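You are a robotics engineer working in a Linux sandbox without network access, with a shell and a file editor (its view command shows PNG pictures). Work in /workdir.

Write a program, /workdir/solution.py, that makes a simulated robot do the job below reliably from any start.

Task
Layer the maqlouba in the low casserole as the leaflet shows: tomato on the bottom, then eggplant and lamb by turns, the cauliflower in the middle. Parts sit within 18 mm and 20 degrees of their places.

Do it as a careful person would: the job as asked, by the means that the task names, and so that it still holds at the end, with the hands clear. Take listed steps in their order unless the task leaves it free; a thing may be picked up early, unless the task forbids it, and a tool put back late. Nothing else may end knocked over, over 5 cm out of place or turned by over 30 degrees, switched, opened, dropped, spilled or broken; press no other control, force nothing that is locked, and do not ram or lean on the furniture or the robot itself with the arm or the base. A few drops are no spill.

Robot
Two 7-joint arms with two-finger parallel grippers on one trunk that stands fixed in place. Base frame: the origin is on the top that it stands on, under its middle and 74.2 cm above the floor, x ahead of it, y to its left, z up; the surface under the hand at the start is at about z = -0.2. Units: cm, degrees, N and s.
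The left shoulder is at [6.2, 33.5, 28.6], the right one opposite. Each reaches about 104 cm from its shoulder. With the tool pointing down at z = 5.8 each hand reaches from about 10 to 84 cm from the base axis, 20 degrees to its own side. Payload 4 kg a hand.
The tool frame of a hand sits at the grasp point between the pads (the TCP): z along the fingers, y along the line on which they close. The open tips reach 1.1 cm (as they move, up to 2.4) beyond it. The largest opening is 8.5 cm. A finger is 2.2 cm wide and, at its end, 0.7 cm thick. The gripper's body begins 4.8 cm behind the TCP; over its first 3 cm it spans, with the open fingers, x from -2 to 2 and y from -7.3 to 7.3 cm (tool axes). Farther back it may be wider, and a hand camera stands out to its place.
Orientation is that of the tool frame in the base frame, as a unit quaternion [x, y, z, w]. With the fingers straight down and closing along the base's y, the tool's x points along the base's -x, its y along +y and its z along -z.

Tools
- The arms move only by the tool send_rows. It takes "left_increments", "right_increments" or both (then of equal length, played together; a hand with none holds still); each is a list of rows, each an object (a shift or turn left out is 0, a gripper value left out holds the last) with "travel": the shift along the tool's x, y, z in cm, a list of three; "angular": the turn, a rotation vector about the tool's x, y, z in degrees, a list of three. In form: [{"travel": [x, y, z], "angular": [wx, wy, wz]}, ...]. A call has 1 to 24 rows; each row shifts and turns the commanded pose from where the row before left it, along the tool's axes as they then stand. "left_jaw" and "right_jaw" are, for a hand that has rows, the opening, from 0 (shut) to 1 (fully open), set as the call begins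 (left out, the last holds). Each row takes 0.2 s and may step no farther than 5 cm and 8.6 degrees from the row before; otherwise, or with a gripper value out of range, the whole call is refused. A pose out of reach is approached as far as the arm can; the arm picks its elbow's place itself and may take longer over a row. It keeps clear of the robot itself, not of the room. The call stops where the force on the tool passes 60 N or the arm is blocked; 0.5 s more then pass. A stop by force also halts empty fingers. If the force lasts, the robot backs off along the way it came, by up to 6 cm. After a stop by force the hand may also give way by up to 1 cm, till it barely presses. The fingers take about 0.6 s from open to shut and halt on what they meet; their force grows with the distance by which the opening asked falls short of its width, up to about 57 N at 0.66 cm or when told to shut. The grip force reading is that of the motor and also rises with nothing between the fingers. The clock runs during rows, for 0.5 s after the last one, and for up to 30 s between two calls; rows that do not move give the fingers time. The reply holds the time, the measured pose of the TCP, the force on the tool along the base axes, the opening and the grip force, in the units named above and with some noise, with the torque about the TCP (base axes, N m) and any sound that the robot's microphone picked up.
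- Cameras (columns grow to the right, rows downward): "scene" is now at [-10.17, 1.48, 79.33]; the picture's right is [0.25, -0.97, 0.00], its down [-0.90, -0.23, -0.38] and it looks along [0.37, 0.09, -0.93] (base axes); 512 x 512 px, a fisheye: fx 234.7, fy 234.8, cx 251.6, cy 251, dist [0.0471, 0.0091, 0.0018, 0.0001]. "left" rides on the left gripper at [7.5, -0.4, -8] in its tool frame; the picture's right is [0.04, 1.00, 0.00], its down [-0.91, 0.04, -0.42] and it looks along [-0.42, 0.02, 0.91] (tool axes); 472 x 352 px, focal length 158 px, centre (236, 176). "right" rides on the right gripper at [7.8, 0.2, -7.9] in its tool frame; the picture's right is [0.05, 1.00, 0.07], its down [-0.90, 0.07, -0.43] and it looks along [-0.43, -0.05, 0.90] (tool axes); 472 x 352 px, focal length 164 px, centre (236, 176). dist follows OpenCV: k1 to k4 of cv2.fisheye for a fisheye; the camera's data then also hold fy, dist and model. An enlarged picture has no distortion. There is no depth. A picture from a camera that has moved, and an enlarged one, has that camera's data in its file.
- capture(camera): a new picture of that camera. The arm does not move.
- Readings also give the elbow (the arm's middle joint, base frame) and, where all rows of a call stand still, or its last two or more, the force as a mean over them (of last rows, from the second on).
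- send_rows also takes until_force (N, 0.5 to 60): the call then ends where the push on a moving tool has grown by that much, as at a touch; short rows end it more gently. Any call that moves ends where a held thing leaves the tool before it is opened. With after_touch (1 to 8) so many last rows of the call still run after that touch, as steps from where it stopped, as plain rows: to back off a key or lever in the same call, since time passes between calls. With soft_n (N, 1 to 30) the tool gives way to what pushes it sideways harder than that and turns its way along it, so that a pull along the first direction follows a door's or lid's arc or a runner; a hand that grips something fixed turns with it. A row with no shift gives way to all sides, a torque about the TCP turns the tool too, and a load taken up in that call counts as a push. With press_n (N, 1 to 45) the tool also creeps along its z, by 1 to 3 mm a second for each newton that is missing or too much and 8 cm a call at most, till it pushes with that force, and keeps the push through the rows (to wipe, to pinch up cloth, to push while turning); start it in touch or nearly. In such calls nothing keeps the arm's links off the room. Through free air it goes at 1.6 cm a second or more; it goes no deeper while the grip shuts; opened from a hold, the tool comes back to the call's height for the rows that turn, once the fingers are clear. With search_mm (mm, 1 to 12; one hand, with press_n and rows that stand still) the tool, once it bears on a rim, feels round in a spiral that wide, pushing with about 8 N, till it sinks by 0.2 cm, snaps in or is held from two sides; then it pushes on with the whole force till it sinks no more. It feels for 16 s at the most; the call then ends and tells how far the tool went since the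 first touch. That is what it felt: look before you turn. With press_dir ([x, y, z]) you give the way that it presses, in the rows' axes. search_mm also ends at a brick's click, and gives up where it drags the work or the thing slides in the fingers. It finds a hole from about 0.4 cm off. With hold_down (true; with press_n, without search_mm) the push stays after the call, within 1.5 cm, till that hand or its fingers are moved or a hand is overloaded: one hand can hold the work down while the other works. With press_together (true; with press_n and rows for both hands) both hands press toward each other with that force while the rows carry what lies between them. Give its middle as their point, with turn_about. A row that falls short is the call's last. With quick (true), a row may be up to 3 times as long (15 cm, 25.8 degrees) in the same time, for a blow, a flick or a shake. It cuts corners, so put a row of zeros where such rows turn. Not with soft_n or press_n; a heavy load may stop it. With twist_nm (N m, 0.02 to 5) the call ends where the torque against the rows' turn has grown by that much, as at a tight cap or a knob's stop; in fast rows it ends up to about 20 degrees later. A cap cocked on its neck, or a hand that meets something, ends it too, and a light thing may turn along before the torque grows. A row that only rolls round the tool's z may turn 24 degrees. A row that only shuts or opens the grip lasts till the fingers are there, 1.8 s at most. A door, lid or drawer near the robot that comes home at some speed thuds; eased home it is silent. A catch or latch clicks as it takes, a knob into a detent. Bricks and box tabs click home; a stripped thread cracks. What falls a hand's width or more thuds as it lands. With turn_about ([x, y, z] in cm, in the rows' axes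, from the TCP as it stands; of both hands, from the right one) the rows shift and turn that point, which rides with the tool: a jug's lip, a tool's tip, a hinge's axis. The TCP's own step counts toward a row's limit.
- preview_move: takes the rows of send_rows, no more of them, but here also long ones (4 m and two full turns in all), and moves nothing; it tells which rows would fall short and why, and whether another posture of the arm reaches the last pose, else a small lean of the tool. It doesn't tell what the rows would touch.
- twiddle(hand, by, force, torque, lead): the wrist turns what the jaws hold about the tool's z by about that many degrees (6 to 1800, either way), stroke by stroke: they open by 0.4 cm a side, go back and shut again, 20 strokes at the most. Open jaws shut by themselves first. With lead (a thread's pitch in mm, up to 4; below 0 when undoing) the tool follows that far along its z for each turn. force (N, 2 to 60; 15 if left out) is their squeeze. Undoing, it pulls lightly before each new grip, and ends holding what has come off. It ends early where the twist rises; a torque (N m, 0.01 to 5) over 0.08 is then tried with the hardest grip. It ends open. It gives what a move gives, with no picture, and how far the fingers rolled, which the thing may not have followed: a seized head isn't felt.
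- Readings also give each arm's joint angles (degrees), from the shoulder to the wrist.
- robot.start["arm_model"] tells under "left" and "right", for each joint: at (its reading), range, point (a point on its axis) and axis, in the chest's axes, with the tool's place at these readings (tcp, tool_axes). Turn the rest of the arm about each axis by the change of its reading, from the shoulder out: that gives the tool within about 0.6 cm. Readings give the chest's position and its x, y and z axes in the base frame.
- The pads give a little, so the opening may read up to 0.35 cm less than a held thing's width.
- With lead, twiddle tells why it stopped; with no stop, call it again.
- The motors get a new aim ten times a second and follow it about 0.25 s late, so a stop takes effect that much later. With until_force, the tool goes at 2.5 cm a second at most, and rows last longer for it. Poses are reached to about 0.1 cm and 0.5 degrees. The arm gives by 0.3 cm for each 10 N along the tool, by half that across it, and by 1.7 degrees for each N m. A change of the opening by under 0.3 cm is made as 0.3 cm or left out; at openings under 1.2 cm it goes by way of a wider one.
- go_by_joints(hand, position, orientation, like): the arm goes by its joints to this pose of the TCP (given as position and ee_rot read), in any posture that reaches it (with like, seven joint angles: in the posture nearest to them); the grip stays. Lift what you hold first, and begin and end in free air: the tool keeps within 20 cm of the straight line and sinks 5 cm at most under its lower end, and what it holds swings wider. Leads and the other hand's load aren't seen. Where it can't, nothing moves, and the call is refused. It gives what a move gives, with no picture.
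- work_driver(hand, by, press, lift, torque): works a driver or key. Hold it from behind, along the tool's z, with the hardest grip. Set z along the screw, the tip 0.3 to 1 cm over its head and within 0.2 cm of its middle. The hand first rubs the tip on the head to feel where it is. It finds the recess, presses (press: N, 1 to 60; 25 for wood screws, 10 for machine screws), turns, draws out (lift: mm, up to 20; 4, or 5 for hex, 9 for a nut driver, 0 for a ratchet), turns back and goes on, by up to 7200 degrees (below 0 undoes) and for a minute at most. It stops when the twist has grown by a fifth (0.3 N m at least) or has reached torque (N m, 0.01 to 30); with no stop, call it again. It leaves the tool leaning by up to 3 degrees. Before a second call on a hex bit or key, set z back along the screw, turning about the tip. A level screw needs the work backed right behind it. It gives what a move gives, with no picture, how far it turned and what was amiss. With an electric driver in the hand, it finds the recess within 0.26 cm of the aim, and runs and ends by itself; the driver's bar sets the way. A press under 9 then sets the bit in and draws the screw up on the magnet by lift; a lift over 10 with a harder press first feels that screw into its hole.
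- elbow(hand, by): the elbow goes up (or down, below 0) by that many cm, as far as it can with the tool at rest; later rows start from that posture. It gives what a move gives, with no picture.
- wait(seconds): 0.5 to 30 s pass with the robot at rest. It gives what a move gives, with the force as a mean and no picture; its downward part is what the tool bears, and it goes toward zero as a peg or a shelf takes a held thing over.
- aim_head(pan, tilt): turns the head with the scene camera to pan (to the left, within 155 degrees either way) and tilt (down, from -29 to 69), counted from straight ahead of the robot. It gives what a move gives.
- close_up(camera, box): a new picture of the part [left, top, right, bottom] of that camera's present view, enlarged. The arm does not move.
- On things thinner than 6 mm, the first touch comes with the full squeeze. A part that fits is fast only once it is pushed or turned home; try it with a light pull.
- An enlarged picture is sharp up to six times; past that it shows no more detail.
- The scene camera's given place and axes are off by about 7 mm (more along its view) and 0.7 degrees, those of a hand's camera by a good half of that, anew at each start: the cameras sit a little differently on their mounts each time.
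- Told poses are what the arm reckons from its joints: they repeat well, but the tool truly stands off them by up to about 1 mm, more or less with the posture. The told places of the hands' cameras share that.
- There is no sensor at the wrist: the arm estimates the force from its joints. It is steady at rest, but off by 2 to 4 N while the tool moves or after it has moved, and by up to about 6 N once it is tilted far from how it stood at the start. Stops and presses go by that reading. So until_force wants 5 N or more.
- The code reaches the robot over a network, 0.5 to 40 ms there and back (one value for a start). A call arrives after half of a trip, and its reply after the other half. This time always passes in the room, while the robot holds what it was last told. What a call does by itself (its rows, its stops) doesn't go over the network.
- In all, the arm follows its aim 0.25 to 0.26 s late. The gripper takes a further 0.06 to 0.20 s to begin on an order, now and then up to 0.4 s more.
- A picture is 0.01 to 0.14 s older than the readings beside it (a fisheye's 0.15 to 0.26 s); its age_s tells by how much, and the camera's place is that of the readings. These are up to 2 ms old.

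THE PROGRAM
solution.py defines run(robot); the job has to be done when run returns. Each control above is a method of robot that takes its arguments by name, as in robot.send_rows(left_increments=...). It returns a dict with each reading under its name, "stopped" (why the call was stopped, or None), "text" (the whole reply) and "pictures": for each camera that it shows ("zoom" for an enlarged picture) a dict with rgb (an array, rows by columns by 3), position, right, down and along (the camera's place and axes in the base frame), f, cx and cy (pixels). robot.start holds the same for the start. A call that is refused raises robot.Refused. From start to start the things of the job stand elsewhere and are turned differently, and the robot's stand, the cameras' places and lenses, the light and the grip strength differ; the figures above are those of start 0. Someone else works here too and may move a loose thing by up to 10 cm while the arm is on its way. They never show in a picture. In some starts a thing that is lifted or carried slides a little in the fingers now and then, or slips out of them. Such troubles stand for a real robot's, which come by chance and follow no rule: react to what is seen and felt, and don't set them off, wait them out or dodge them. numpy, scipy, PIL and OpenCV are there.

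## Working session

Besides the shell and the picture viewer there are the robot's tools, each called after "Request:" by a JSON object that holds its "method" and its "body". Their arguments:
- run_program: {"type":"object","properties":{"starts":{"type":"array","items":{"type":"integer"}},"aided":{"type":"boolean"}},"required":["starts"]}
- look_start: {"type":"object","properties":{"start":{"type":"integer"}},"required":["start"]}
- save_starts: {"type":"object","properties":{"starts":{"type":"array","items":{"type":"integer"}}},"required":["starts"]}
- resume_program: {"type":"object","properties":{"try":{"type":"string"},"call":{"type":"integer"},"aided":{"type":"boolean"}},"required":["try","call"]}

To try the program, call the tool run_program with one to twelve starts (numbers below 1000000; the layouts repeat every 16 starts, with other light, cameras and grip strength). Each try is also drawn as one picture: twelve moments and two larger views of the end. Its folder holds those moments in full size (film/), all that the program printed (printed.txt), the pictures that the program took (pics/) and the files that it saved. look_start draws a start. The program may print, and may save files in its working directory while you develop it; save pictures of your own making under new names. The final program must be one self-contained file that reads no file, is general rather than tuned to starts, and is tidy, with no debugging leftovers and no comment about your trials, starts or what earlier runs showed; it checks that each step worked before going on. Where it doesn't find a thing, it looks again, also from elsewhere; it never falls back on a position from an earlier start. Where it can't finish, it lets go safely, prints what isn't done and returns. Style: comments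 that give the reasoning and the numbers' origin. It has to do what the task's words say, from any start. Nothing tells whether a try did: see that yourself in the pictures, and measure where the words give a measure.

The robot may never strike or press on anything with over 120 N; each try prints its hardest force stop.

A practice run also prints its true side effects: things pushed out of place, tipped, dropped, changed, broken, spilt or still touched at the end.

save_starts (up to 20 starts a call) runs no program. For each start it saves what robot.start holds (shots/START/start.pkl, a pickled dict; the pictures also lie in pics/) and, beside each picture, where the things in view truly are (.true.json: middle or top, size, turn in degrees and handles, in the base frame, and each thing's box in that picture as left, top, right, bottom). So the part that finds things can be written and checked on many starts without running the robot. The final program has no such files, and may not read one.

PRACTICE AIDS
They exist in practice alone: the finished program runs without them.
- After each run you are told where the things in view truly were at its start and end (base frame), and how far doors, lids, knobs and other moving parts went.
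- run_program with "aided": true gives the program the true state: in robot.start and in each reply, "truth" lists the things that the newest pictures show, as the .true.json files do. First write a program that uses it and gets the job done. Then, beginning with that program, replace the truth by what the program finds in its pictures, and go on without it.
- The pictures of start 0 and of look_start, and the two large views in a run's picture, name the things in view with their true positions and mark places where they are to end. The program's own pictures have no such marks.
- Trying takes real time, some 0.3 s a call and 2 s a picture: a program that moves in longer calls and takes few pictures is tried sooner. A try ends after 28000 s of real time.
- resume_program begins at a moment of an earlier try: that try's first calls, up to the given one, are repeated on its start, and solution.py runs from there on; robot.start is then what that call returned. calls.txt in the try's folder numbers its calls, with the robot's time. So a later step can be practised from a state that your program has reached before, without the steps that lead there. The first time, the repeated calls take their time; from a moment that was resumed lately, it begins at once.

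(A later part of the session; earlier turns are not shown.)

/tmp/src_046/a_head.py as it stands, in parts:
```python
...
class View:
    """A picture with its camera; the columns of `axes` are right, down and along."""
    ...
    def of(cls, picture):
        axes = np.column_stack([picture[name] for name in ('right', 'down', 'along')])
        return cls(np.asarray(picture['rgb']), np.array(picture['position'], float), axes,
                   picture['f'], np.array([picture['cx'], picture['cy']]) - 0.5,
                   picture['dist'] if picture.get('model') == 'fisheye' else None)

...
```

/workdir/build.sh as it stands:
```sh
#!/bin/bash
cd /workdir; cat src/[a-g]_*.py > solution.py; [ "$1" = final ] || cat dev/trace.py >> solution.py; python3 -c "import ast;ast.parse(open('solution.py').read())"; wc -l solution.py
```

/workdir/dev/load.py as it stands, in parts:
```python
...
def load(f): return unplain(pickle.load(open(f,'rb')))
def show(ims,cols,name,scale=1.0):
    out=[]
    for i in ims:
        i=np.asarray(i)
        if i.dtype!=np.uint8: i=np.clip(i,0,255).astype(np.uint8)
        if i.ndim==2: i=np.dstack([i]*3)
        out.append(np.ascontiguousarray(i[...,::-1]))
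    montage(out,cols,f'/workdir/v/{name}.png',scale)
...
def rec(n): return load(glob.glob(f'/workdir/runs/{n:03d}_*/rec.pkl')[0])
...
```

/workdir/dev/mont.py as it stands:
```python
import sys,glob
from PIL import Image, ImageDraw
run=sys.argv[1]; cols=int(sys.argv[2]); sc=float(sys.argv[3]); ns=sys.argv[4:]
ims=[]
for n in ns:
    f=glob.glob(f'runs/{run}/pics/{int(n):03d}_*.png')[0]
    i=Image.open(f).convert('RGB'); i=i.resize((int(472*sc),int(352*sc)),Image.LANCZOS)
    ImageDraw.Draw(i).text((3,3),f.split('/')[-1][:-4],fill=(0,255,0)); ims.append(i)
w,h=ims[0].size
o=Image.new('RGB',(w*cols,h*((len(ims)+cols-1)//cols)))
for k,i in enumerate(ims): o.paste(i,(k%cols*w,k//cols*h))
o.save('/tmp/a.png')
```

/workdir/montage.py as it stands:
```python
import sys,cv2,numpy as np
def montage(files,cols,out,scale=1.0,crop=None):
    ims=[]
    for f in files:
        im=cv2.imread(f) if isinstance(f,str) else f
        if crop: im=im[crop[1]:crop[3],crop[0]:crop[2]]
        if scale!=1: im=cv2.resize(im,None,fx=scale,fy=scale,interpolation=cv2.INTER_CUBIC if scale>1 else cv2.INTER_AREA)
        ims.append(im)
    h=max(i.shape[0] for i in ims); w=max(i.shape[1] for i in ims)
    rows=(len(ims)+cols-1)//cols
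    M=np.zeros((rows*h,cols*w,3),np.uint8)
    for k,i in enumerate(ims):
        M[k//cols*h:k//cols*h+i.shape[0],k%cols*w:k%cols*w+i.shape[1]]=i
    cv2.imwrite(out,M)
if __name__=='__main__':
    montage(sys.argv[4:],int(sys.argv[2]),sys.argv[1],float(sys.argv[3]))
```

View /tmp/a.png

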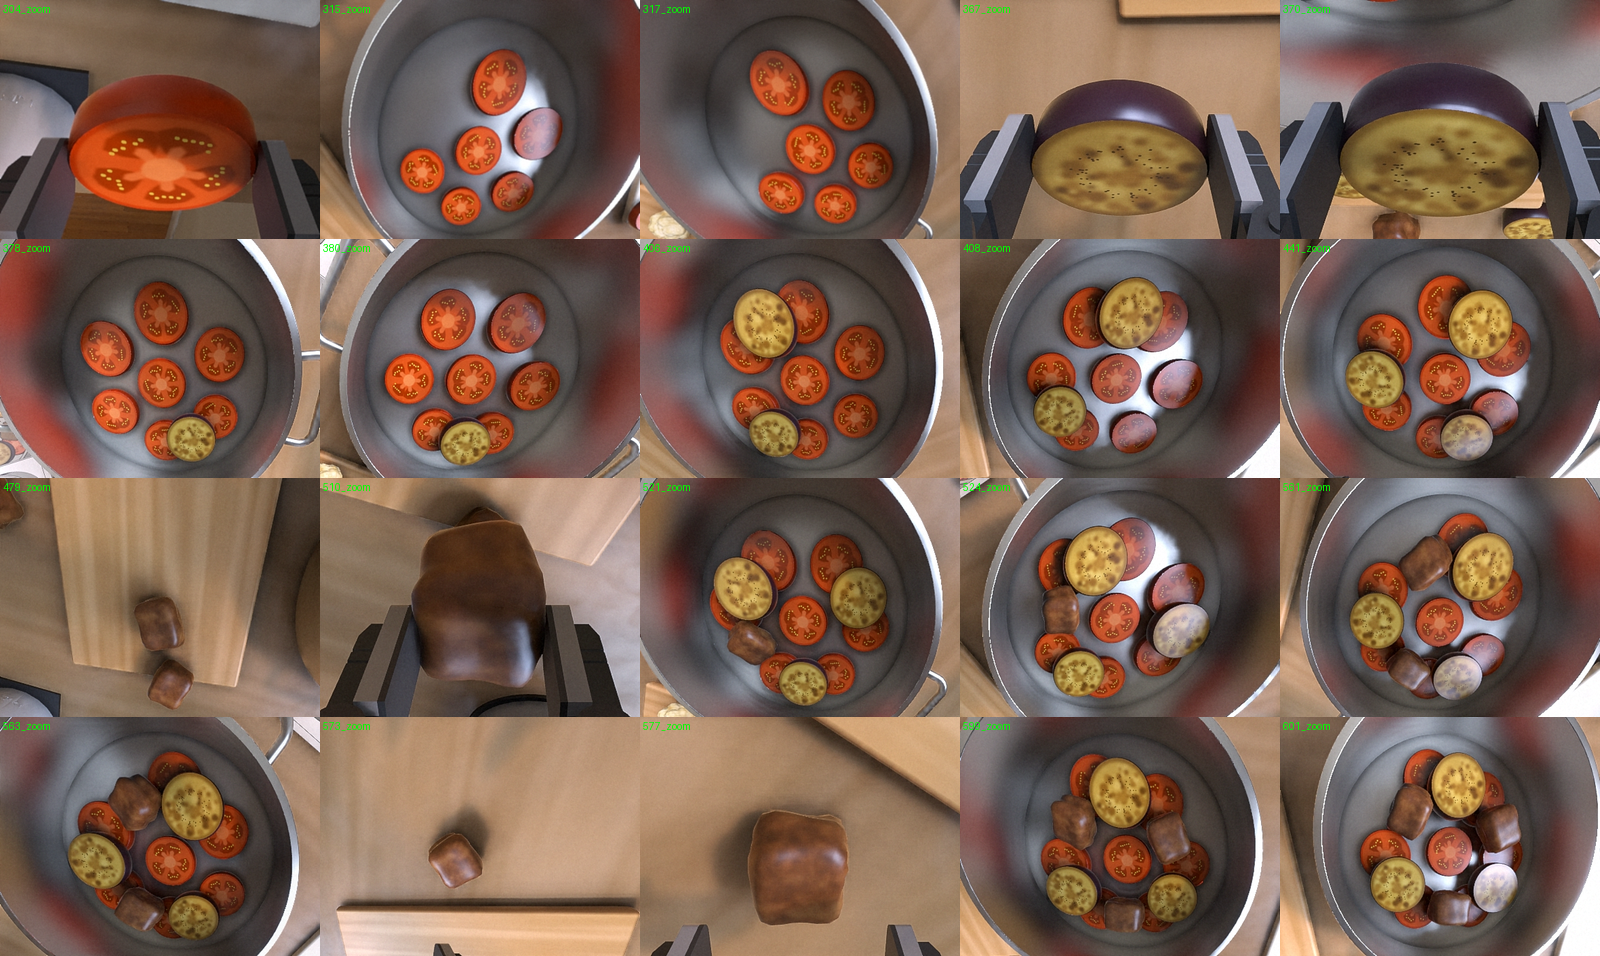

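```bash
cd /workdir && python dev/mont.py 047_start144 3 1.1 512 521 524 553 561 563 591 599 601; sed -n '462,520p' runs/047_start144/calls.txt | tr '\n' ';'
```

```text
462 795.5 s send_rows;463 795.5 s close_up;464 795.6 s capture;465 796.4 s send_rows;466 797.5 s send_rows;467 801.1 s send_rows;468 802.6 s send_rows;469 803.5 s send_rows;470 805.0 s send_rows;471 807.6 s send_rows;472 807.6 s close_up;473 810.2 s send_rows;474 810.2 s close_up;475 817.4 s send_rows;476 817.4 s close_up;477 820.0 s send_rows;478 820.0 s close_up;479 828.6 s send_rows;480 828.6 s close_up;481 833.7 s send_rows;482 833.8 s close_up;483 844.9 s send_rows;484 845.6 s send_rows;485 846.5 s send_rows;486 846.5 s close_up;487 851.1 s send_rows;488 852.2 s send_rows;489 853.1 s send_rows;490 854.0 s send_rows;491 855.1 s wait;492 856.0 s send_rows;493 856.9 s send_rows;494 857.9 s wait;495 858.8 s send_rows;496 859.7 s send_rows;497 860.8 s wait;498 862.1 s send_rows;499 863.2 s send_rows;500 863.2 s close_up;501 867.9 s send_rows;502 867.9 s close_up;503 868.1 s capture;504 868.8 s send_rows;505 870.2 s send_rows;506 873.9 s send_rows;507 874.8 s send_rows;508 876.7 s send_rows;509 880.1 s send_rows;510 880.1 s close_up;511 882.7 s send_rows;512 882.7 s close_up;513 893.4 s send_rows;514 893.4 s close_up;515 896.8 s send_rows;516 896.8 s close_up;517 906.8 s send_rows;518 906.8 s close_up;519 912.1 s send_rows;520 913.3 s send_rows;
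```

View /tmp/a.png

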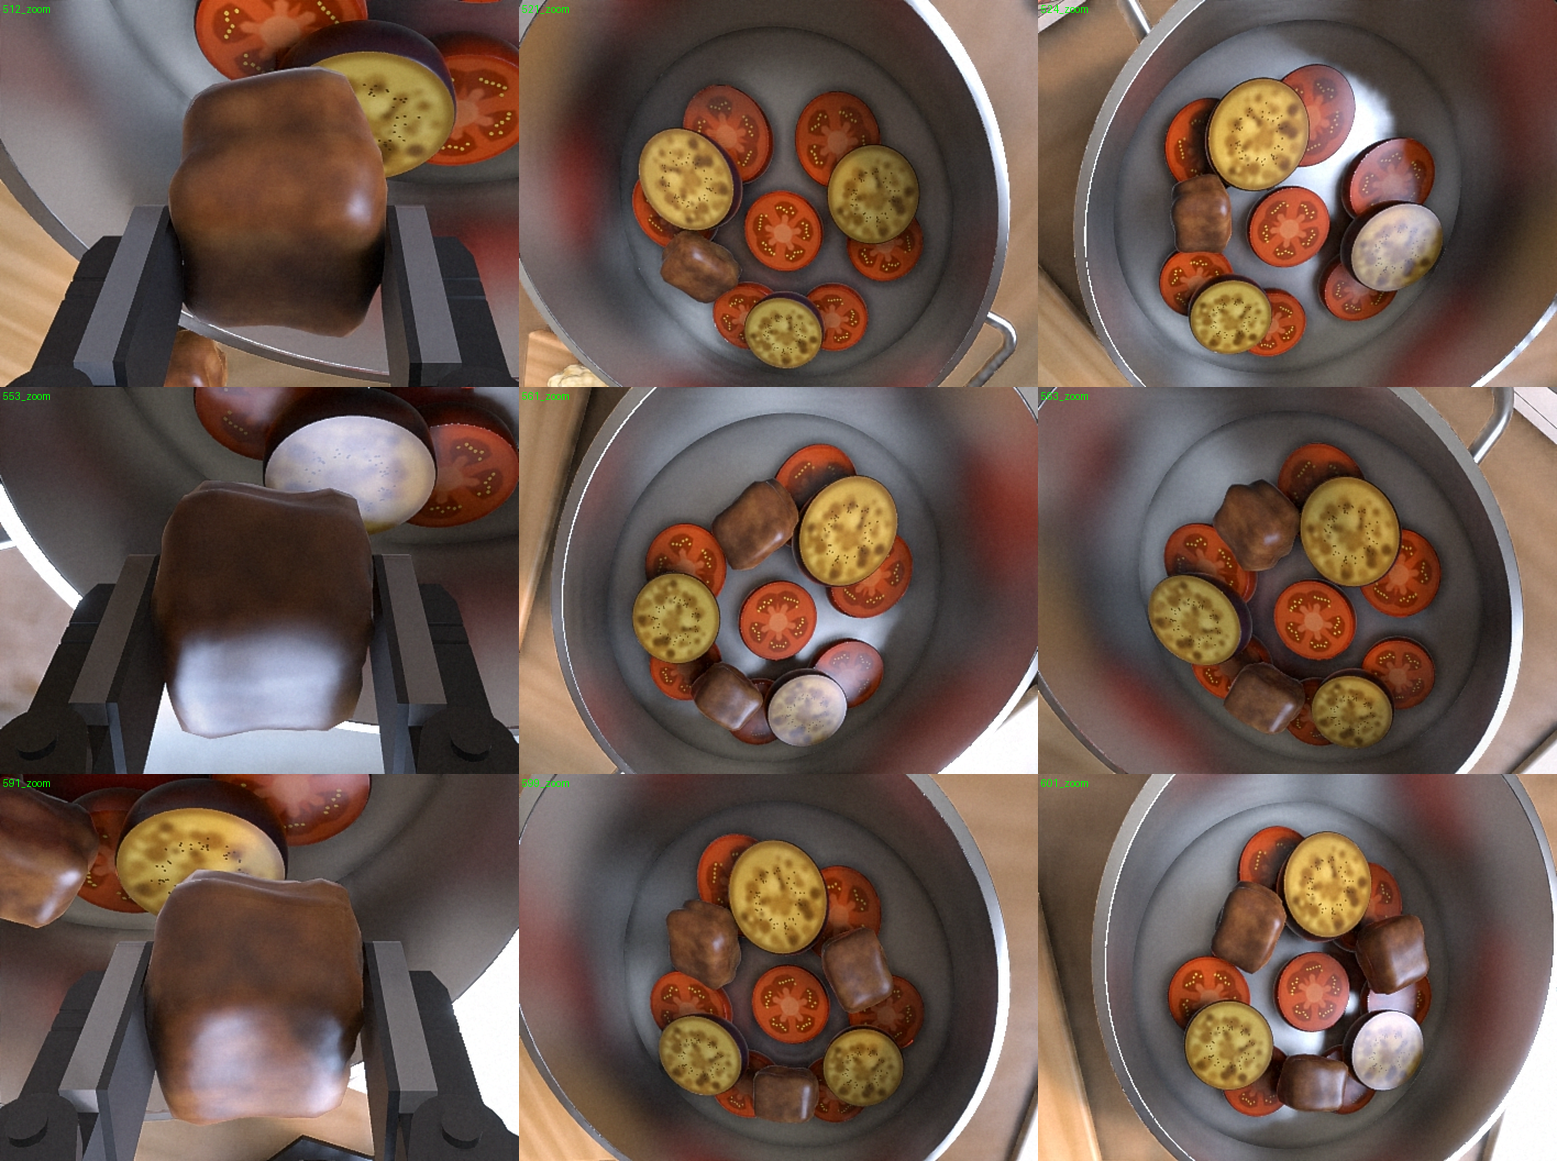

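```bash
cd /workdir && ./build.sh && python dev/mont.py 047_start144 3 1.1 471 479 481 490 510 512
```

```text
2102 solution.py
```

View /tmp/a.png

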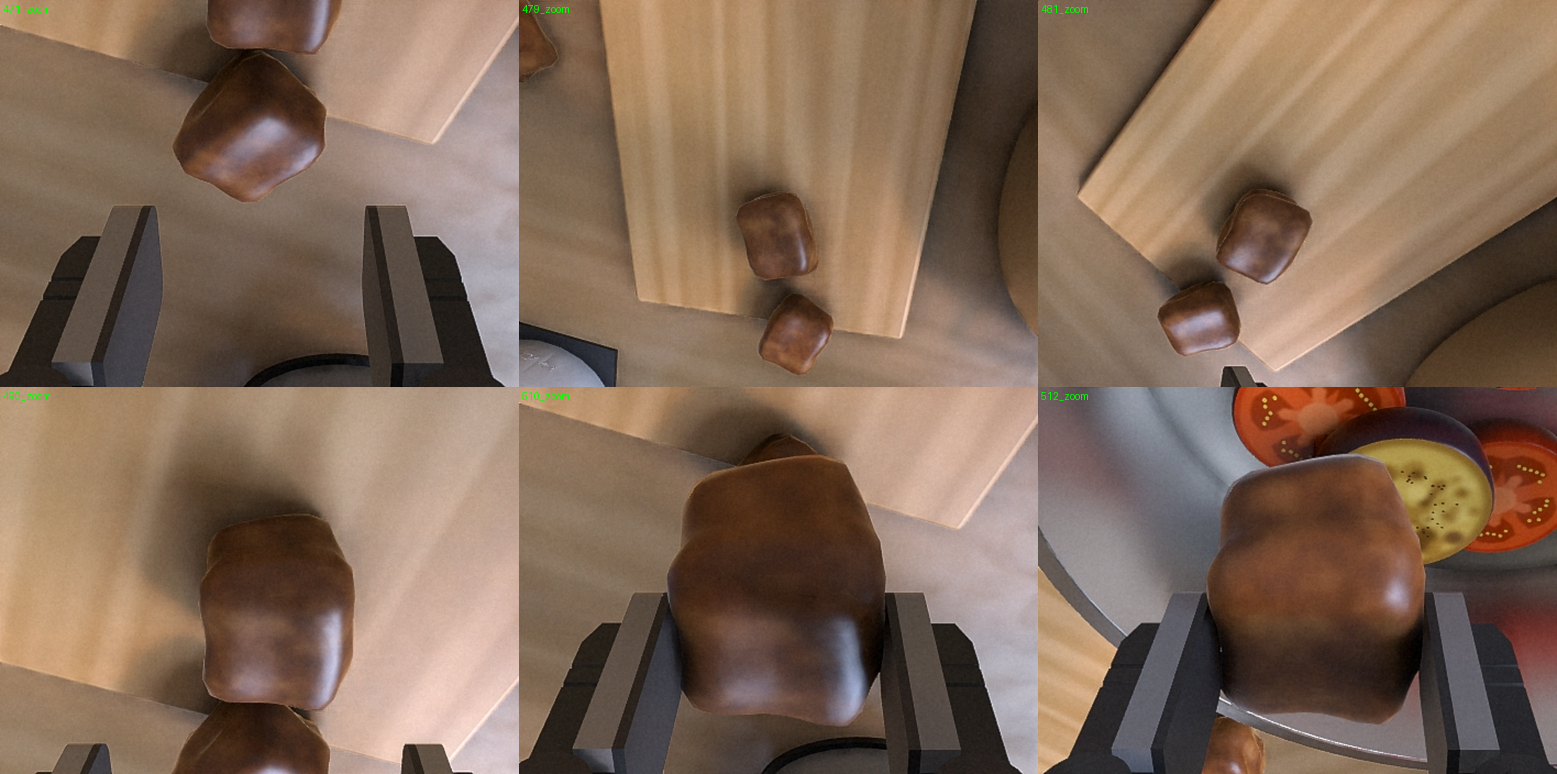

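Request:
{"method": "run_program", "body": {"starts": [142,144], "aided": true}}

```text
start 142: the program ran to its end; ended at 509 s after 312 calls; force stops 0; side effects: the hand isn't clear of tomato slice2; picture: runs/048_start142/film.png
truly, at the start (base frame, cm): low casserole middle [37.5, 8.4, 4.1], turned -93.0 degrees; tomato slice middle [39.6, 38.3, 1.6], turned 45.0 degrees; tomato slice middle [14.6, -12.8, 0.4], turned 79.0 degrees; tomato slice middle [16.4, -36.7, 0.4], turned -120.0 degrees; tomato slice middle [28.0, -14.6, 1.6], turned -81.0 degrees; tomato slice middle [32.2, -32.1, 1.6], turned 161.0 degrees; tomato slice middle [44.8, -14.0, 1.6], turned -72.0 degrees; tomato slice middle [48.8, -27.3, 1.6], turned 91.0 degrees; eggplant slice middle [49.7, 45.4, 0.6], turned 81.0 degrees; lamb chunk middle [19.7, 39.9, 1.4], turned -118.0 degrees; eggplant slice middle [18.4, 32.0, 0.6], turned -15.0 degrees; lamb chunk middle [56.3, 38.9, 1.4], turned -85.0 degrees; eggplant slice middle [39.3, -24.7, 1.7], turned 104.0 degrees; lamb chunk middle [37.3, 44.8, 1.4], turned 179.0 degrees; cauliflower floret middle [27.1, 46.3, 1.5], turned -3.0 degrees; white cutting board middle [35.7, -21.1, 0.4], turned -97.0 degrees
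truly, at the end (base frame, cm): low casserole middle [37.5, 8.4, 4.1], turned -93.0 degrees; tomato slice middle [37.9, 15.6, 0.9], turned 57.0 degrees; tomato slice middle [31.4, 5.0, 0.9], turned 78.0 degrees; tomato slice middle [16.3, -36.5, 0.4], turned -121.0 degrees; tomato slice middle [44.0, 11.6, 0.9], turned -83.0 degrees; tomato slice middle [37.2, 1.2, 0.9], turned 174.0 degrees; tomato slice middle [37.4, 8.4, 0.9], turned -76.0 degrees; tomato slice middle [43.5, 4.5, 0.9], turned 118.0 degrees; eggplant slice middle [49.7, 45.4, 0.6], turned 81.0 degrees; lamb chunk middle [19.7, 39.9, 1.4], turned -118.0 degrees; eggplant slice middle [18.4, 32.0, 0.6], turned -15.0 degrees; lamb chunk middle [56.3, 38.9, 1.4], turned -85.0 degrees; eggplant slice middle [39.3, -24.7, 1.7], turned 104.0 degrees; lamb chunk middle [37.3, 44.8, 1.4], turned 179.0 degrees; cauliflower floret middle [27.1, 46.3, 1.5], turned -3.0 degrees; white cutting board middle [35.7, -21.1, 0.4], turned -97.0 degrees

start 144: the program ran to its end; ended at 1014 s after 602 calls; force stops 0; side effects: none; picture: runs/048_start144/film.png
truly, at the start (base frame, cm): low casserole middle [34.5, -5.5, 4.0], turned -87.0 degrees; tomato slice middle [59.4, -31.8, 0.4], turned -49.0 degrees; tomato slice middle [21.8, -42.0, 1.5], turned 49.0 degrees; tomato slice middle [40.8, -44.1, 1.5], turned -97.0 degrees; tomato slice middle [10.0, 2.0, 0.4], turned -76.0 degrees; tomato slice middle [28.9, -27.7, 1.5], turned 124.0 degrees; tomato slice middle [41.2, -32.0, 1.5], turned 76.0 degrees; tomato slice middle [20.5, -28.2, 1.5], turned -12.0 degrees; eggplant slice middle [16.3, 30.4, 0.5], turned 168.0 degrees; lamb chunk middle [18.8, 15.4, 2.6], turned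 -10.0 degrees; eggplant slice middle [34.3, 21.8, 1.8], turned -114.0 degrees; lamb chunk middle [24.5, 17.6, 2.6], turned -149.0 degrees; eggplant slice middle [43.8, 31.8, 1.7], turned -156.0 degrees; lamb chunk middle [29.2, 34.1, 1.4], turned -47.0 degrees; cauliflower floret middle [41.8, 14.8, 2.7], turned 30.0 degrees; leaflet middle [61.4, -4.2, 13.0], turned -87.0 degrees
truly, at the end (base frame, cm): low casserole middle [34.5, -5.5, 4.0], turned -87.0 degrees; tomato slice middle [40.8, -8.6, 0.9], turned -122.0 degrees; tomato slice middle [28.5, -1.2, 0.9], turned 6.0 degrees; tomato slice middle [34.8, -12.3, 0.9], turned -51.0 degrees; tomato slice middle [28.5, -9.7, 0.9], turned -71.0 degrees; tomato slice middle [34.1, 1.6, 0.9], turned -22.0 degrees; tomato slice middle [34.5, -5.4, 0.9], turned 79.0 degrees; tomato slice middle [40.5, -1.7, 0.9], turned 141.0 degrees; eggplant slice middle [31.2, -11.4, 2.3], turned -143.0 degrees; lamb chunk middle [28.5, -5.9, 3.1], turned -89.0 degrees; eggplant slice middle [41.0, -5.1, 2.3], turned -67.0 degrees; lamb chunk middle [37.3, -0.5, 3.1], turned 152.0 degrees; eggplant slice middle [31.1, 0.5, 2.3], turned -152.0 degrees; lamb chunk middle [37.8, -10.4, 3.1], turned 31.0 degrees; cauliflower floret middle [34.1, -5.5, 3.2], turned -12.0 degrees; white cutting board middle [32.0, -38.5, 0.3], turned -91.0 degrees
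```

```bash
cd /workdir && grep -n "inspect" runs/048_start142/log.txt | cut -c1-170; tail -60 runs/048_start142/log.txt | cut -c1-220
```

```text
7:130s inspect right toma [ 44.75 -13.98   1.94] 2 -> toma [ 44.86 -14.08   1.72] t0 s0.75 ledge err [ 0.06 -0.08  0.12] T0
16:172s inspect right toma [ 48.65 -27.18   1.94] 2 -> toma [ 48.83 -27.34   1.71] t0 s0.65 err [ 0.03 -0.04  0.11] T0
26:222s inspect left toma [39.96 39.04  1.94] 2 -> toma [39.63 38.28  1.7 ] t0 s0.74 ledge err [ 0.03 -0.02  0.1 ] T0
42:288s inspect left toma [ 27.92 -14.93   1.94] 2 -> toma [ 27.93 -14.67   1.64] t0 s0.81 ledge err [-0.07 -0.07  0.04] T0
47:320s inspect right toma [ 27.93 -14.67   1.64] 4 -> None
48:326s inspect right toma [ 15.25 -12.8    1.94] 2 -> toma [ 14.67 -12.85   0.6 ] t0 s0.78 err [ 0.07 -0.05  0.2 ] T0
58:369s inspect right toma [ 29.39 -21.03   1.68] 2 -> toma [ 29.38 -21.05   1.73] t0 s0.66 err [-0.02 -0.05  0.13] T0
67:411s inspect right toma [ 32.05 -31.97   1.94] 2 -> toma [ 32.28 -32.09   1.69] t0 s0.69 ledge err [0.08 0.01 0.09] T0
76:459s inspect right toma [ 16.52 -37.08   1.94] 2 -> toma [ 16.48 -36.7    0.63] t0 s0.71 ledge err [ 0.08 -0.    0.23] T0
134:cpu {'__init__': 2, 'take_stock': 2, 'calibrate': 4, 'refine': 4, 'inspect': 11, 'plan_release': 3, 'plan_grasp': 2, 'find_in_hand': 2, 'recognise': 2} 31 real 382
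  review 2 t0.1/81 t0.1/82 t0.2/81 t0.3/79 t0.2/83 t0.2/75  | toma [37.22  1.18  1.06] t0 s0.75 ledge err [ 0.02 -0.02  0.16] T0
459s inspect right toma [ 16.52 -37.08   1.94] 2 -> toma [ 16.48 -36.7    0.63] t0 s0.71 ledge err [ 0.08 -0.    0.23] T0
  grasp c1.58 w5.6 o7.4 lean37 dir-100 held[0.71 0.   1.76] j[-3. 39.  0.]
  near [ 0.06  0.03 -0.  ] s0.62
   STOP stopped in row 9 (right hand): the arm was blocked (forearm on somethi [(7.42, 0.1)]
  jaws 5.46 -> 5.57 F0.7 [-0.6  0.1 -1.5]
   STOP stopped in row 2 (right hand): the arm was blocked (forearm on somethi [(5.57, 0.7)]
   in  pick right 47
Trying again: stopped in row 2 (right hand): the arm was blocked (forearm on something outside); the commanded pose is now the measured one.
   STOP stopped in row 3 (right hand): the arm was blocked (hand on something  [(5.57, 0.8)]
   in  lay_down right 48
Trying again: stopped in row 3 (right hand): the arm was blocked (hand on something outside); the commanded pose is now the measured one.
   STOP stopped in row 2 (right hand): the arm was blocked (hand on something  [(5.57, 1.0)]
   in  lay_down right 49
Trying again: stopped in row 2 (right hand): the arm was blocked (hand on something outside); the commanded pose is now the measured one.
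   STOP stopped in row 2 (right hand): the arm was blocked (hand on something  [(5.57, 0.7)]
   in  lay_down right 50
Trying again: stopped in row 2 (right hand): the arm was blocked (hand on something outside); the commanded pose is now the measured one.
   STOP stopped in row 2 (right hand): the arm was blocked (hand on something  [(5.57, 0.8)]
   in  lay_down right 51
Trying again: stopped in row 2 (right hand): the arm was blocked (hand on something outside); the commanded pose is now the measured one.
   STOP stopped in row 3 (right hand): the arm was blocked (hand on something  [(5.57, 1.3)]
   in  lay_down right 52
Trying again: stopped in row 3 (right hand): the arm was blocked (hand on something outside); the commanded pose is now the measured one.
   STOP stopped in row 2 (right hand): the arm was blocked (hand on something  [(5.57, 1.3)]
   in  lay_down right 53
Trying again: stopped in row 2 (right hand): the arm was blocked (hand on something outside); the commanded pose is now the measured one.
   STOP stopped in row 3 (right hand): the arm was blocked (hand on something  [(5.57, 0.7)]
   in  lay_down right 54
Trying again: stopped in row 3 (right hand): the arm was blocked (hand on something outside); the commanded pose is now the measured one.
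   STOP stopped in row 3 (right hand): the arm was blocked (hand on something  [(5.57, 1.0)]
   in  lay_down right 55
Trying again: stopped in row 3 (right hand): the arm was blocked (hand on something outside); the commanded pose is now the measured one.
   STOP stopped in row 2 (right hand): the arm was blocked (hand on something  [(5.57, 0.4)]
   in  lay_down right 56
Trying again: stopped in row 2 (right hand): the arm was blocked (hand on something outside); the commanded pose is now the measured one.
   STOP stopped in row 2 (right hand): the arm was blocked (hand on something  [(5.57, 0.7)]
   in  lay_down right 57
Trying again: stopped in row 2 (right hand): the arm was blocked (hand on something outside); the commanded pose is now the measured one.
   STOP stopped in row 2 (right hand): the arm was blocked (forearm on somethi [(5.57, 1.3)]
   in  lay_down right 58
Trying again: stopped in row 2 (right hand): the arm was blocked (forearm on something outside); the commanded pose is now the measured one.
   STOP stopped in row 2 (right hand): the arm was blocked (hand on something  [(5.57, 0.6)]
   in  lay_down right 59
Trying again: stopped in row 2 (right hand): the arm was blocked (hand on something outside); the commanded pose is now the measured one.
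   STOP stopped in row 2 (right hand): the arm was blocked (hand on something  [(5.57, 1.0)]
   in  lay_down right 60
Trying again: stopped in row 2 (right hand): the arm was blocked (hand on something outside); the commanded pose is now the measured one.
  touched, left 2.11 [-0.7  0.8  0.2]
   STOP stopped in row 2 (right hand): the arm was blocked; the commanded pose [(6.24, 0.1)]
   in wind_up>rest>travel fly right 61
Not done: step 3 of the leaflet lacks a piece of tomato.
Not done: step 4 of the leaflet lacks a piece of eggplant.
Not done: step 4 of the leaflet lacks a piece of eggplant.
Not done: step 4 of the leaflet lacks a piece of eggplant.
Not done: step 5 of the leaflet lacks a piece of lamb.
Not done: step 5 of the leaflet lacks a piece of lamb.
Not done: step 5 of the leaflet lacks a piece of lamb.
Not done: step 6 of the leaflet lacks a piece of cauliflower.
cpu {'__init__': 2, 'take_stock': 2, 'calibrate': 4, 'refine': 4, 'inspect': 11, 'plan_release': 3, 'plan_grasp': 2, 'find_in_hand': 2, 'recognise': 2} 31 real 382
```

View /workdir/runs/048_start142/film.png

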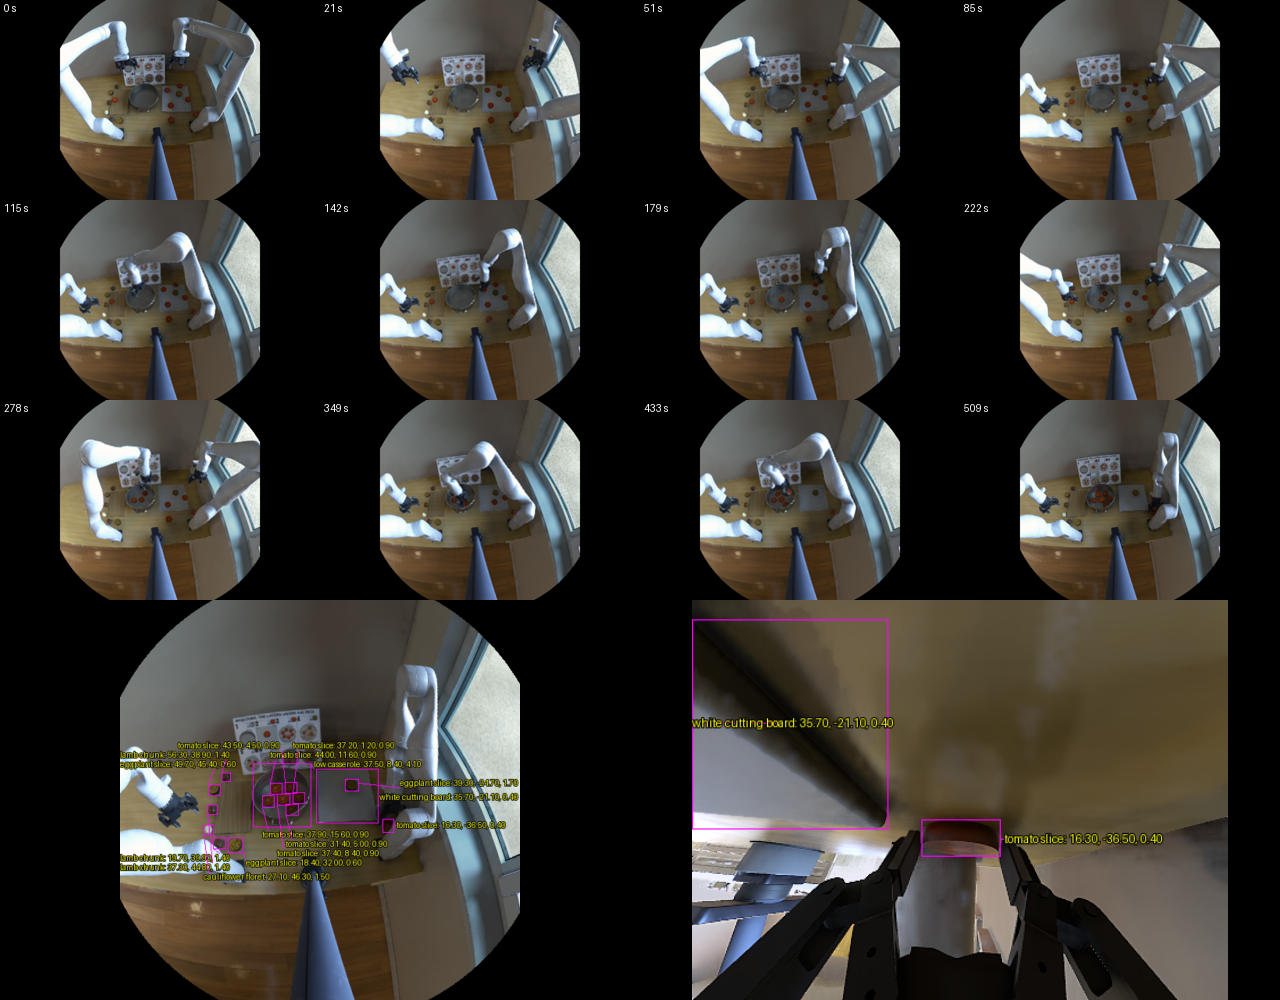

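```bash
cd /workdir && cat dev/load.py; cat dev/why.py; cat dev/t_wall.py | head -40; python - <<'E'
import pickle,numpy as np
np.set_printoptions(suppress=True,precision=2,linewidth=200)
R=pickle.load(open('runs/048_start142/rec.pkl','rb'))
for i in (47,48,50,55,60,61):
    r=R[i]; a=r[2][1]; rd=a['readings']
    print(i,r[1][:60],rd['right_position'],rd['right_joint angles'],rd['right_elbow'],rd['right_wrist_force'],rd['right_wrist_torque'])
print(R[47][3]['free'],R[47][3]['leaflet'])
print(R[47][2][1]['readings']['text'])
E
```

```text
import pickle,sys,os,numpy as np
np.set_printoptions(suppress=True,linewidth=200,precision=2)
G={'__name__':'sol'}
import types
sol=types.ModuleType('sol'); sys.modules['sol']=sol
src=''.join(open('/workdir/src/'+f).read() for f in sorted(os.listdir('/workdir/src')) if f.endswith('.py'))
open('/tmp/sol_all.py','w').write(src)
exec(compile(src,'/tmp/sol_all.py','exec'),sol.__dict__)
globals().update({k:v for k,v in sol.__dict__.items() if not k.startswith('__')})
sys.path.insert(0,'/workdir')
from montage import montage
def unplain(o):
    if isinstance(o,dict) and o.get('isview'): return View(**{k:v for k,v in o.items() if k!='isview'})
    if isinstance(o,dict) and o.get('cls'):
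        c=globals()[o['cls']]; return c(**{k:unplain(v) for k,v in o.items() if k in c.__dataclass_fields__})
    if isinstance(o,tuple): return tuple(unplain(v) for v in o)
    if isinstance(o,dict): return {k:unplain(v) for k,v in o.items()}
    if isinstance(o,list): return [unplain(v) for v in o]
    return o
def load(f): return unplain(pickle.load(open(f,'rb')))
def show(ims,cols,name,scale=1.0):
    out=[]
    for i in ims:
        i=np.asarray(i)
        if i.dtype!=np.uint8: i=np.clip(i,0,255).astype(np.uint8)
        if i.ndim==2: i=np.dstack([i]*3)
        out.append(np.ascontiguousarray(i[...,::-1]))
    montage(out,cols,f'/workdir/v/{name}.png',scale)
import glob
def surveys():
    return [(f.split('/')[-2].split('start')[1],load(f)) for f in sorted(glob.glob('/workdir/runs/*/survey.pkl')) if '010_' not in f]

def overlay(view,pieces,colours=((0,255,0),(0,128,255),(255,0,255)),size=None):
    im=np.ascontiguousarray(view.rgb.copy())
    for p,c in zip(pieces,list(colours)+[colours[-1]]*30):
        if p is None: continue
        for l in outlines(p,view):
            for q in view.project(p.centre+l): cv2.circle(im,(int(q[0]*8),int(q[1]*8)),12,c,-1,cv2.LINE_AA,3)
    if size:
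        k=size/max(im.shape[:2]); im=cv2.resize(im,None,fx=k,fy=k,interpolation=cv2.INTER_AREA)
    return im
def rec(n): return load(glob.glob(f'/workdir/runs/{n:03d}_*/rec.pkl')[0])
def world_of(r):
    arms=[]
    for d in r[2]:
        a=Arm.__new__(Arm); a.__dict__.update(d); arms.append(a)
    w=World.__new__(World); w.__dict__.update(r[3]); w.arms=arms
    by={a.side:a for a in arms}; w.failed=[(by[f[0]],*f[1:]) for f in w.failed]
    return w,[by.get(x,x) if isinstance(x,str) else x for x in r[4]]
from load import *
import sol
def terms(w,arm,position,axes,opening=FULL_OPENING,held=None,target=None,passing=True):
    """every tightness term with value >0.5 for each pose"""
    out=[]
    for p,a in zip(position,axes):
        log=[]; old=sol.tightness
        def t(v,l,am):
            r=old(v,l,am)
            if np.size(r) and np.max(r)>.5: log.append(f'({l:.3g},{am:.3g})={float(np.ravel(v)[0]):.1f}:{float(np.max(r)):.0f}')
            return r
        sol.tightness=t
        c=w.cost(arm,p[None],a[None],opening,held,target,passing)[0]; sol.tightness=old
        out.append((c,log))
    return out
from dropsim import *
import sol,inspect
SRC=open('/workdir/src/f_plan.py').read(); SRC=SRC[SRC.index('def grasps('):SRC.index('def plan_grasp(')]
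V={'base':SRC,
   'gap':SRC.replace('gaps = ((0.7, 0), (1.6, 1.3))','gaps = ((height-1.2, 5),)'),
   'off+':SRC.replace('middle * across)','middle * across) + 0.7*across'),
   'off-':SRC.replace('middle * across)','middle * across) - 0.7*across'),
   'level':SRC.replace('standing != 2 and angle_between(upward, UP) < 14','True')}
def one(seed):
    rng=np.random.default_rng(seed); w,p=make(seed,'lamb',True)
    for _ in range(2000):
        out=heading(rng.uniform(0,360))
        p.axes=turn(heading(rng.uniform(0,360))*rng.uniform(0,30))@turn_about(UP,rng.uniform(0,360))@turn(LAMB_RESTS[rng.choice(6,p=[.2,.25,.25,.2,.05,.05])])
        p.centre=w.pot.floor+out*(11.6*w.pot.scale-p.reach(out)-rng.uniform(0,.8))+UP*(p.reach(-UP)+.3)
        if all(level_distance(p.centre,q.centre)>(q.size[0]+p.size[1])/2 for q in w.inside if q.kind!='tomato' and q is not p): break
    res=[]
    for k,s in V.items():
        exec(s,sol.__dict__); ok=False
        for arm in w.arms:
            o=w.other(arm); o.position,o.axes=w.resting_poses(o,p.centre)[0]
            ok=ok or any(g.cost<BLOCKED for skew in (0,15,-15,30,-30,45) for g in sol.grasps(w,arm,p,skew))
        res.append(ok)
        if res[0]: return [1]*len(V)
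    return res
if __name__=='__main__':
    from multiprocessing import Pool
    with Pool(2) as P: R=np.array(P.map(one,range(120),1),int)
    print(dict(zip(V,R.sum(0).tolist())),'off',R[:,2:4].max(1).sum(),'any',R.max(1).sum(),len(R))
47 pick: stopped in row 2 (right hand): the arm was blocked (fo [16.88, -36.69, 2.52] [-4.4, 45.1, 11.7, 134.3, -7.0, 39.1, 13.6] [35.8, -35.82, 58.21] [-0.2, -1.2, -1.0] [0.23, -0.01, -0.21]
48 lay_down: stopped in row 3 (right hand): the arm was blocked [16.94, -36.75, 2.47] [-4.4, 45.1, 11.7, 134.3, -6.9, 39.1, 13.3] [35.81, -35.8, 58.2] [0.1, 0.2, 0.5] [0.13, -0.16, 0.08]
50 lay_down: stopped in row 2 (right hand): the arm was blocked [16.91, -36.66, 2.53] [-4.6, 44.8, 11.4, 134.6, -6.9, 38.7, 13.4] [35.61, -35.88, 58.38] [0.1, -0.4, -0.6] [0.08, -0.07, -0.02]
55 lay_down: stopped in row 3 (right hand): the arm was blocked [16.89, -36.73, 2.52] [-4.6, 44.9, 11.4, 134.4, -6.6, 39.0, 12.7] [35.71, -35.9, 58.31] [-1.0, -0.1, 1.9] [0.15, -0.32, -0.01]
60 lay_down: stopped in row 2 (right hand): the arm was blocked [16.82, -36.62, 2.59] [-5.0, 44.8, 10.9, 134.6, -6.5, 38.9, 13.0] [35.58, -36.1, 58.39] [-0.1, -1.0, -0.2] [0.19, -0.08, -0.15]
61 fly: stopped in row 2 (right hand): the arm was blocked; the [17.0, -36.69, 1.94] [-5.2, 45.8, 10.5, 134.4, -6.5, 37.8, 13.2] [36.1, -36.29, 57.8] [0.9, -0.4, 0.0] [0.08, -0.02, 0.01]
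[np.float64(-55.1869047333934), np.float64(37.090353847348766)] {'foot': array([54.42,  8.43, -0.2 ]), 'backward': np.int64(-6), 'cls': 'Leaflet'}
time: 479.2
left_position: [22.34, 42.62, 23.91]
left_ee_rot: [0.966, 0.26, 0.003, 0.001]
left_wrist_force: [-0.6, 0.7, 0.9]
left_wrist_torque: [0.0, -0.16, 0.01]
left_gripper_width: 8.48
left_finger_force: 0.0
left_joint angles: [-12.6, -13.2, 14.6, 130.8, 3.5, 61.7, -5.0]
left_elbow: [-3.31, 31.5, 69.6]
right_position: [16.88, -36.69, 2.52]
right_ee_rot: [0.944, -0.073, -0.322, -0.027]
right_wrist_force: [-0.2, -1.2, -1.0]
right_wrist_torque: [0.23, -0.01, -0.21]
right_gripper_width: 5.57
right_finger_force: 0.9
right_joint angles: [-4.4, 45.1, 11.7, 134.3, -7.0, 39.1, 13.6]
right_elbow: [35.8, -35.82, 58.21]
right joints allow a turn about the tool's z of: [280.0, -270.0]
the right forearm leant on something, up to 10 N
chest position: [0.0, 0.0, 28.58]
chest axes: [[1.0, 0.0, 0.0], [0.0, 1.0, -0.0001], [0.0, 0.0001, 1.0]]
head pan, tilt: [-10.0, 60.0]
hardest press of base, trunk or arm so far: 55 N
stops so far: 2
```

```bash
cd /workdir && python - <<'E'
from PIL import Image
a=Image.open('runs/048_start142/film/11_509s.png').convert('RGB'); print(a.size)
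import glob
b=Image.open(sorted(glob.glob('runs/048_start142/film/10_*.png'))[0]).convert('RGB')
o=Image.new('RGB',(1400,1000))
for k,i in enumerate((a,b)):
    s=i.width/512
    o.paste(i.crop((int(280*s),int(70*s),int(490*s),int(370*s))).resize((700,1000),Image.LANCZOS),(700*k,0))
o.save('/tmp/a.png')
E
```

```text
(640, 400)
```

View /tmp/a.png

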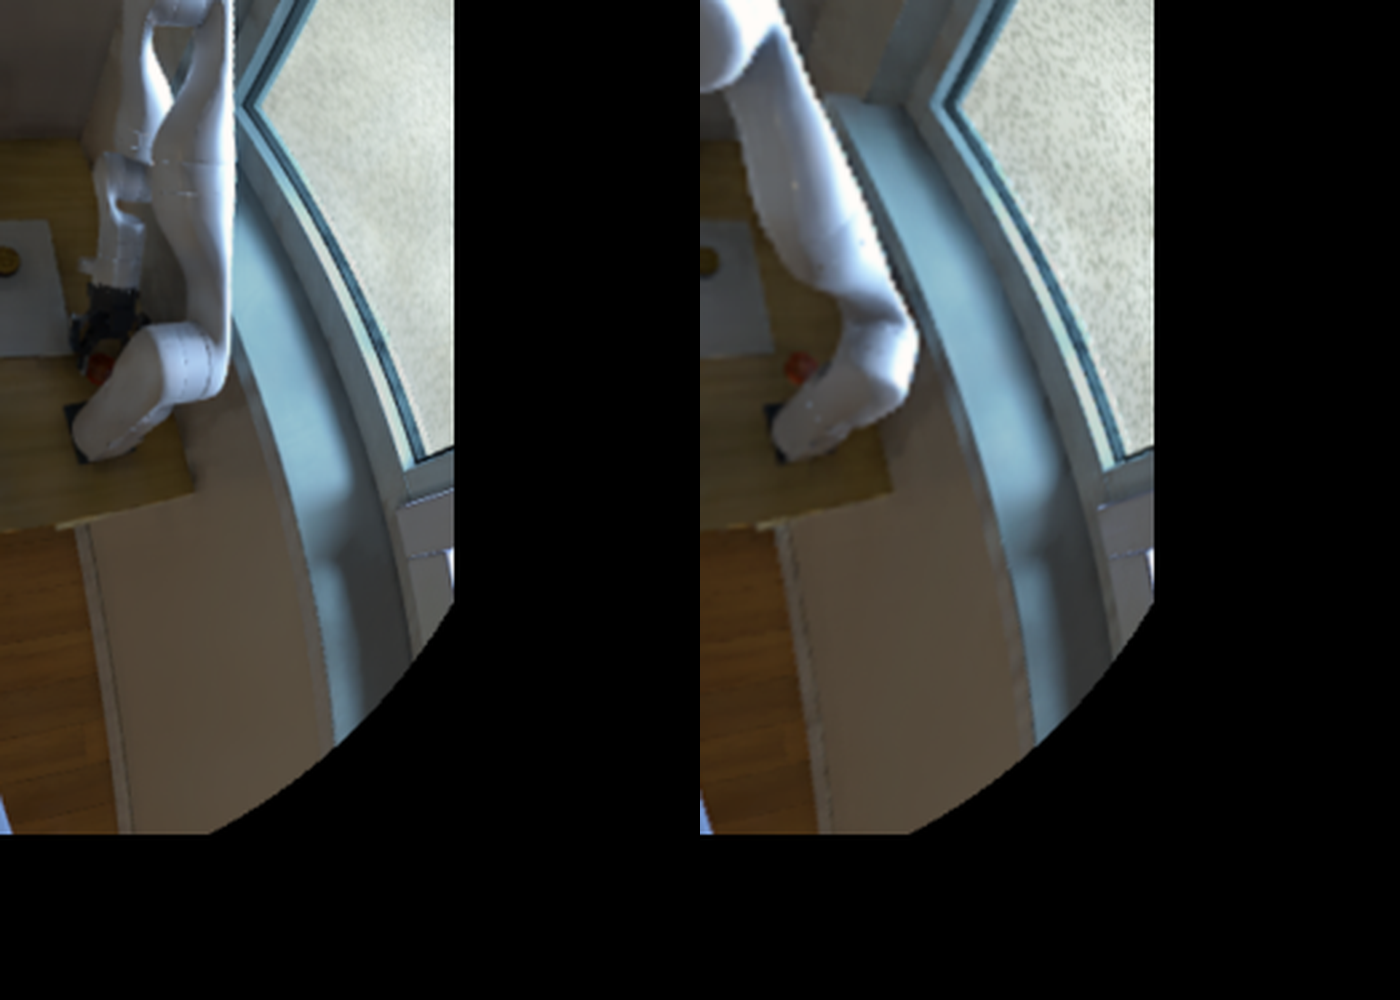

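```bash
cd /workdir && cat > dev/t_sill.py <<'E'
from load import *
import json
from PIL import Image
def pic(f):
    d=json.load(open(f[:-4]+'.json')); d['rgb']=np.array(Image.open(f).convert('RGB')); return View.of(d)
if __name__=='__main__':
    fs=sorted(glob.glob('/workdir/runs/048_start142/pics/*.png'))[:16]
    print([f.split('/')[-1] for f in fs])
    vs=[pic(f) for f in fs]
    ims=[]
    for f,v in zip(fs,vs):
        print(f.split('/')[-1],v.position,v.rgb.shape)
        im=cv2.resize(v.rgb,(400,300)); cv2.putText(im,f.split('/')[-1],(3,12),0,.45,(0,255,0)); ims.append(im)
    show(ims,4,'sill')
E
cd dev && python t_sill.py
```

```text
['000_left.png', '000_right.png', '000_scene.png', '012_scene.png', '013_zoom.png', '014_zoom.png', '015_zoom.png', '016_zoom.png', '017_zoom.png', '018_zoom.png', '019_zoom.png', '020_zoom.png', '021_zoom.png', '022_zoom.png', '027_zoom.png', '029_zoom.png']
000_left.png [35.42 16.08 42.42] (352, 472, 3)
000_right.png [ 34.52 -18.1   42.05] (352, 472, 3)
000_scene.png [-8.95 -0.84 80.26] (512, 512, 3)
012_scene.png [-9.03 -1.23 80.23] (512, 512, 3)
013_zoom.png [-9.03 -1.23 80.23] (512, 512, 3)
014_zoom.png [-9.03 -1.23 80.23] (512, 512, 3)
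015_zoom.png [-9.03 -1.23 80.23] (512, 512, 3)
016_zoom.png [-9.03 -1.23 80.23] (512, 512, 3)
017_zoom.png [-9.03 -1.23 80.23] (512, 512, 3)
018_zoom.png [-9.03 -1.23 80.23] (512, 512, 3)
019_zoom.png [31.64 33.01 55.21] (352, 472, 3)
020_zoom.png [31.64 33.01 55.21] (352, 472, 3)
021_zoom.png [ 31.8  -32.83  55.05] (352, 472, 3)
022_zoom.png [ 31.8  -32.83  55.05] (352, 472, 3)
027_zoom.png [44.9   4.71 44.22] (352, 472, 3)
029_zoom.png [35.97  5.44 35.28] (352, 472, 3)
```

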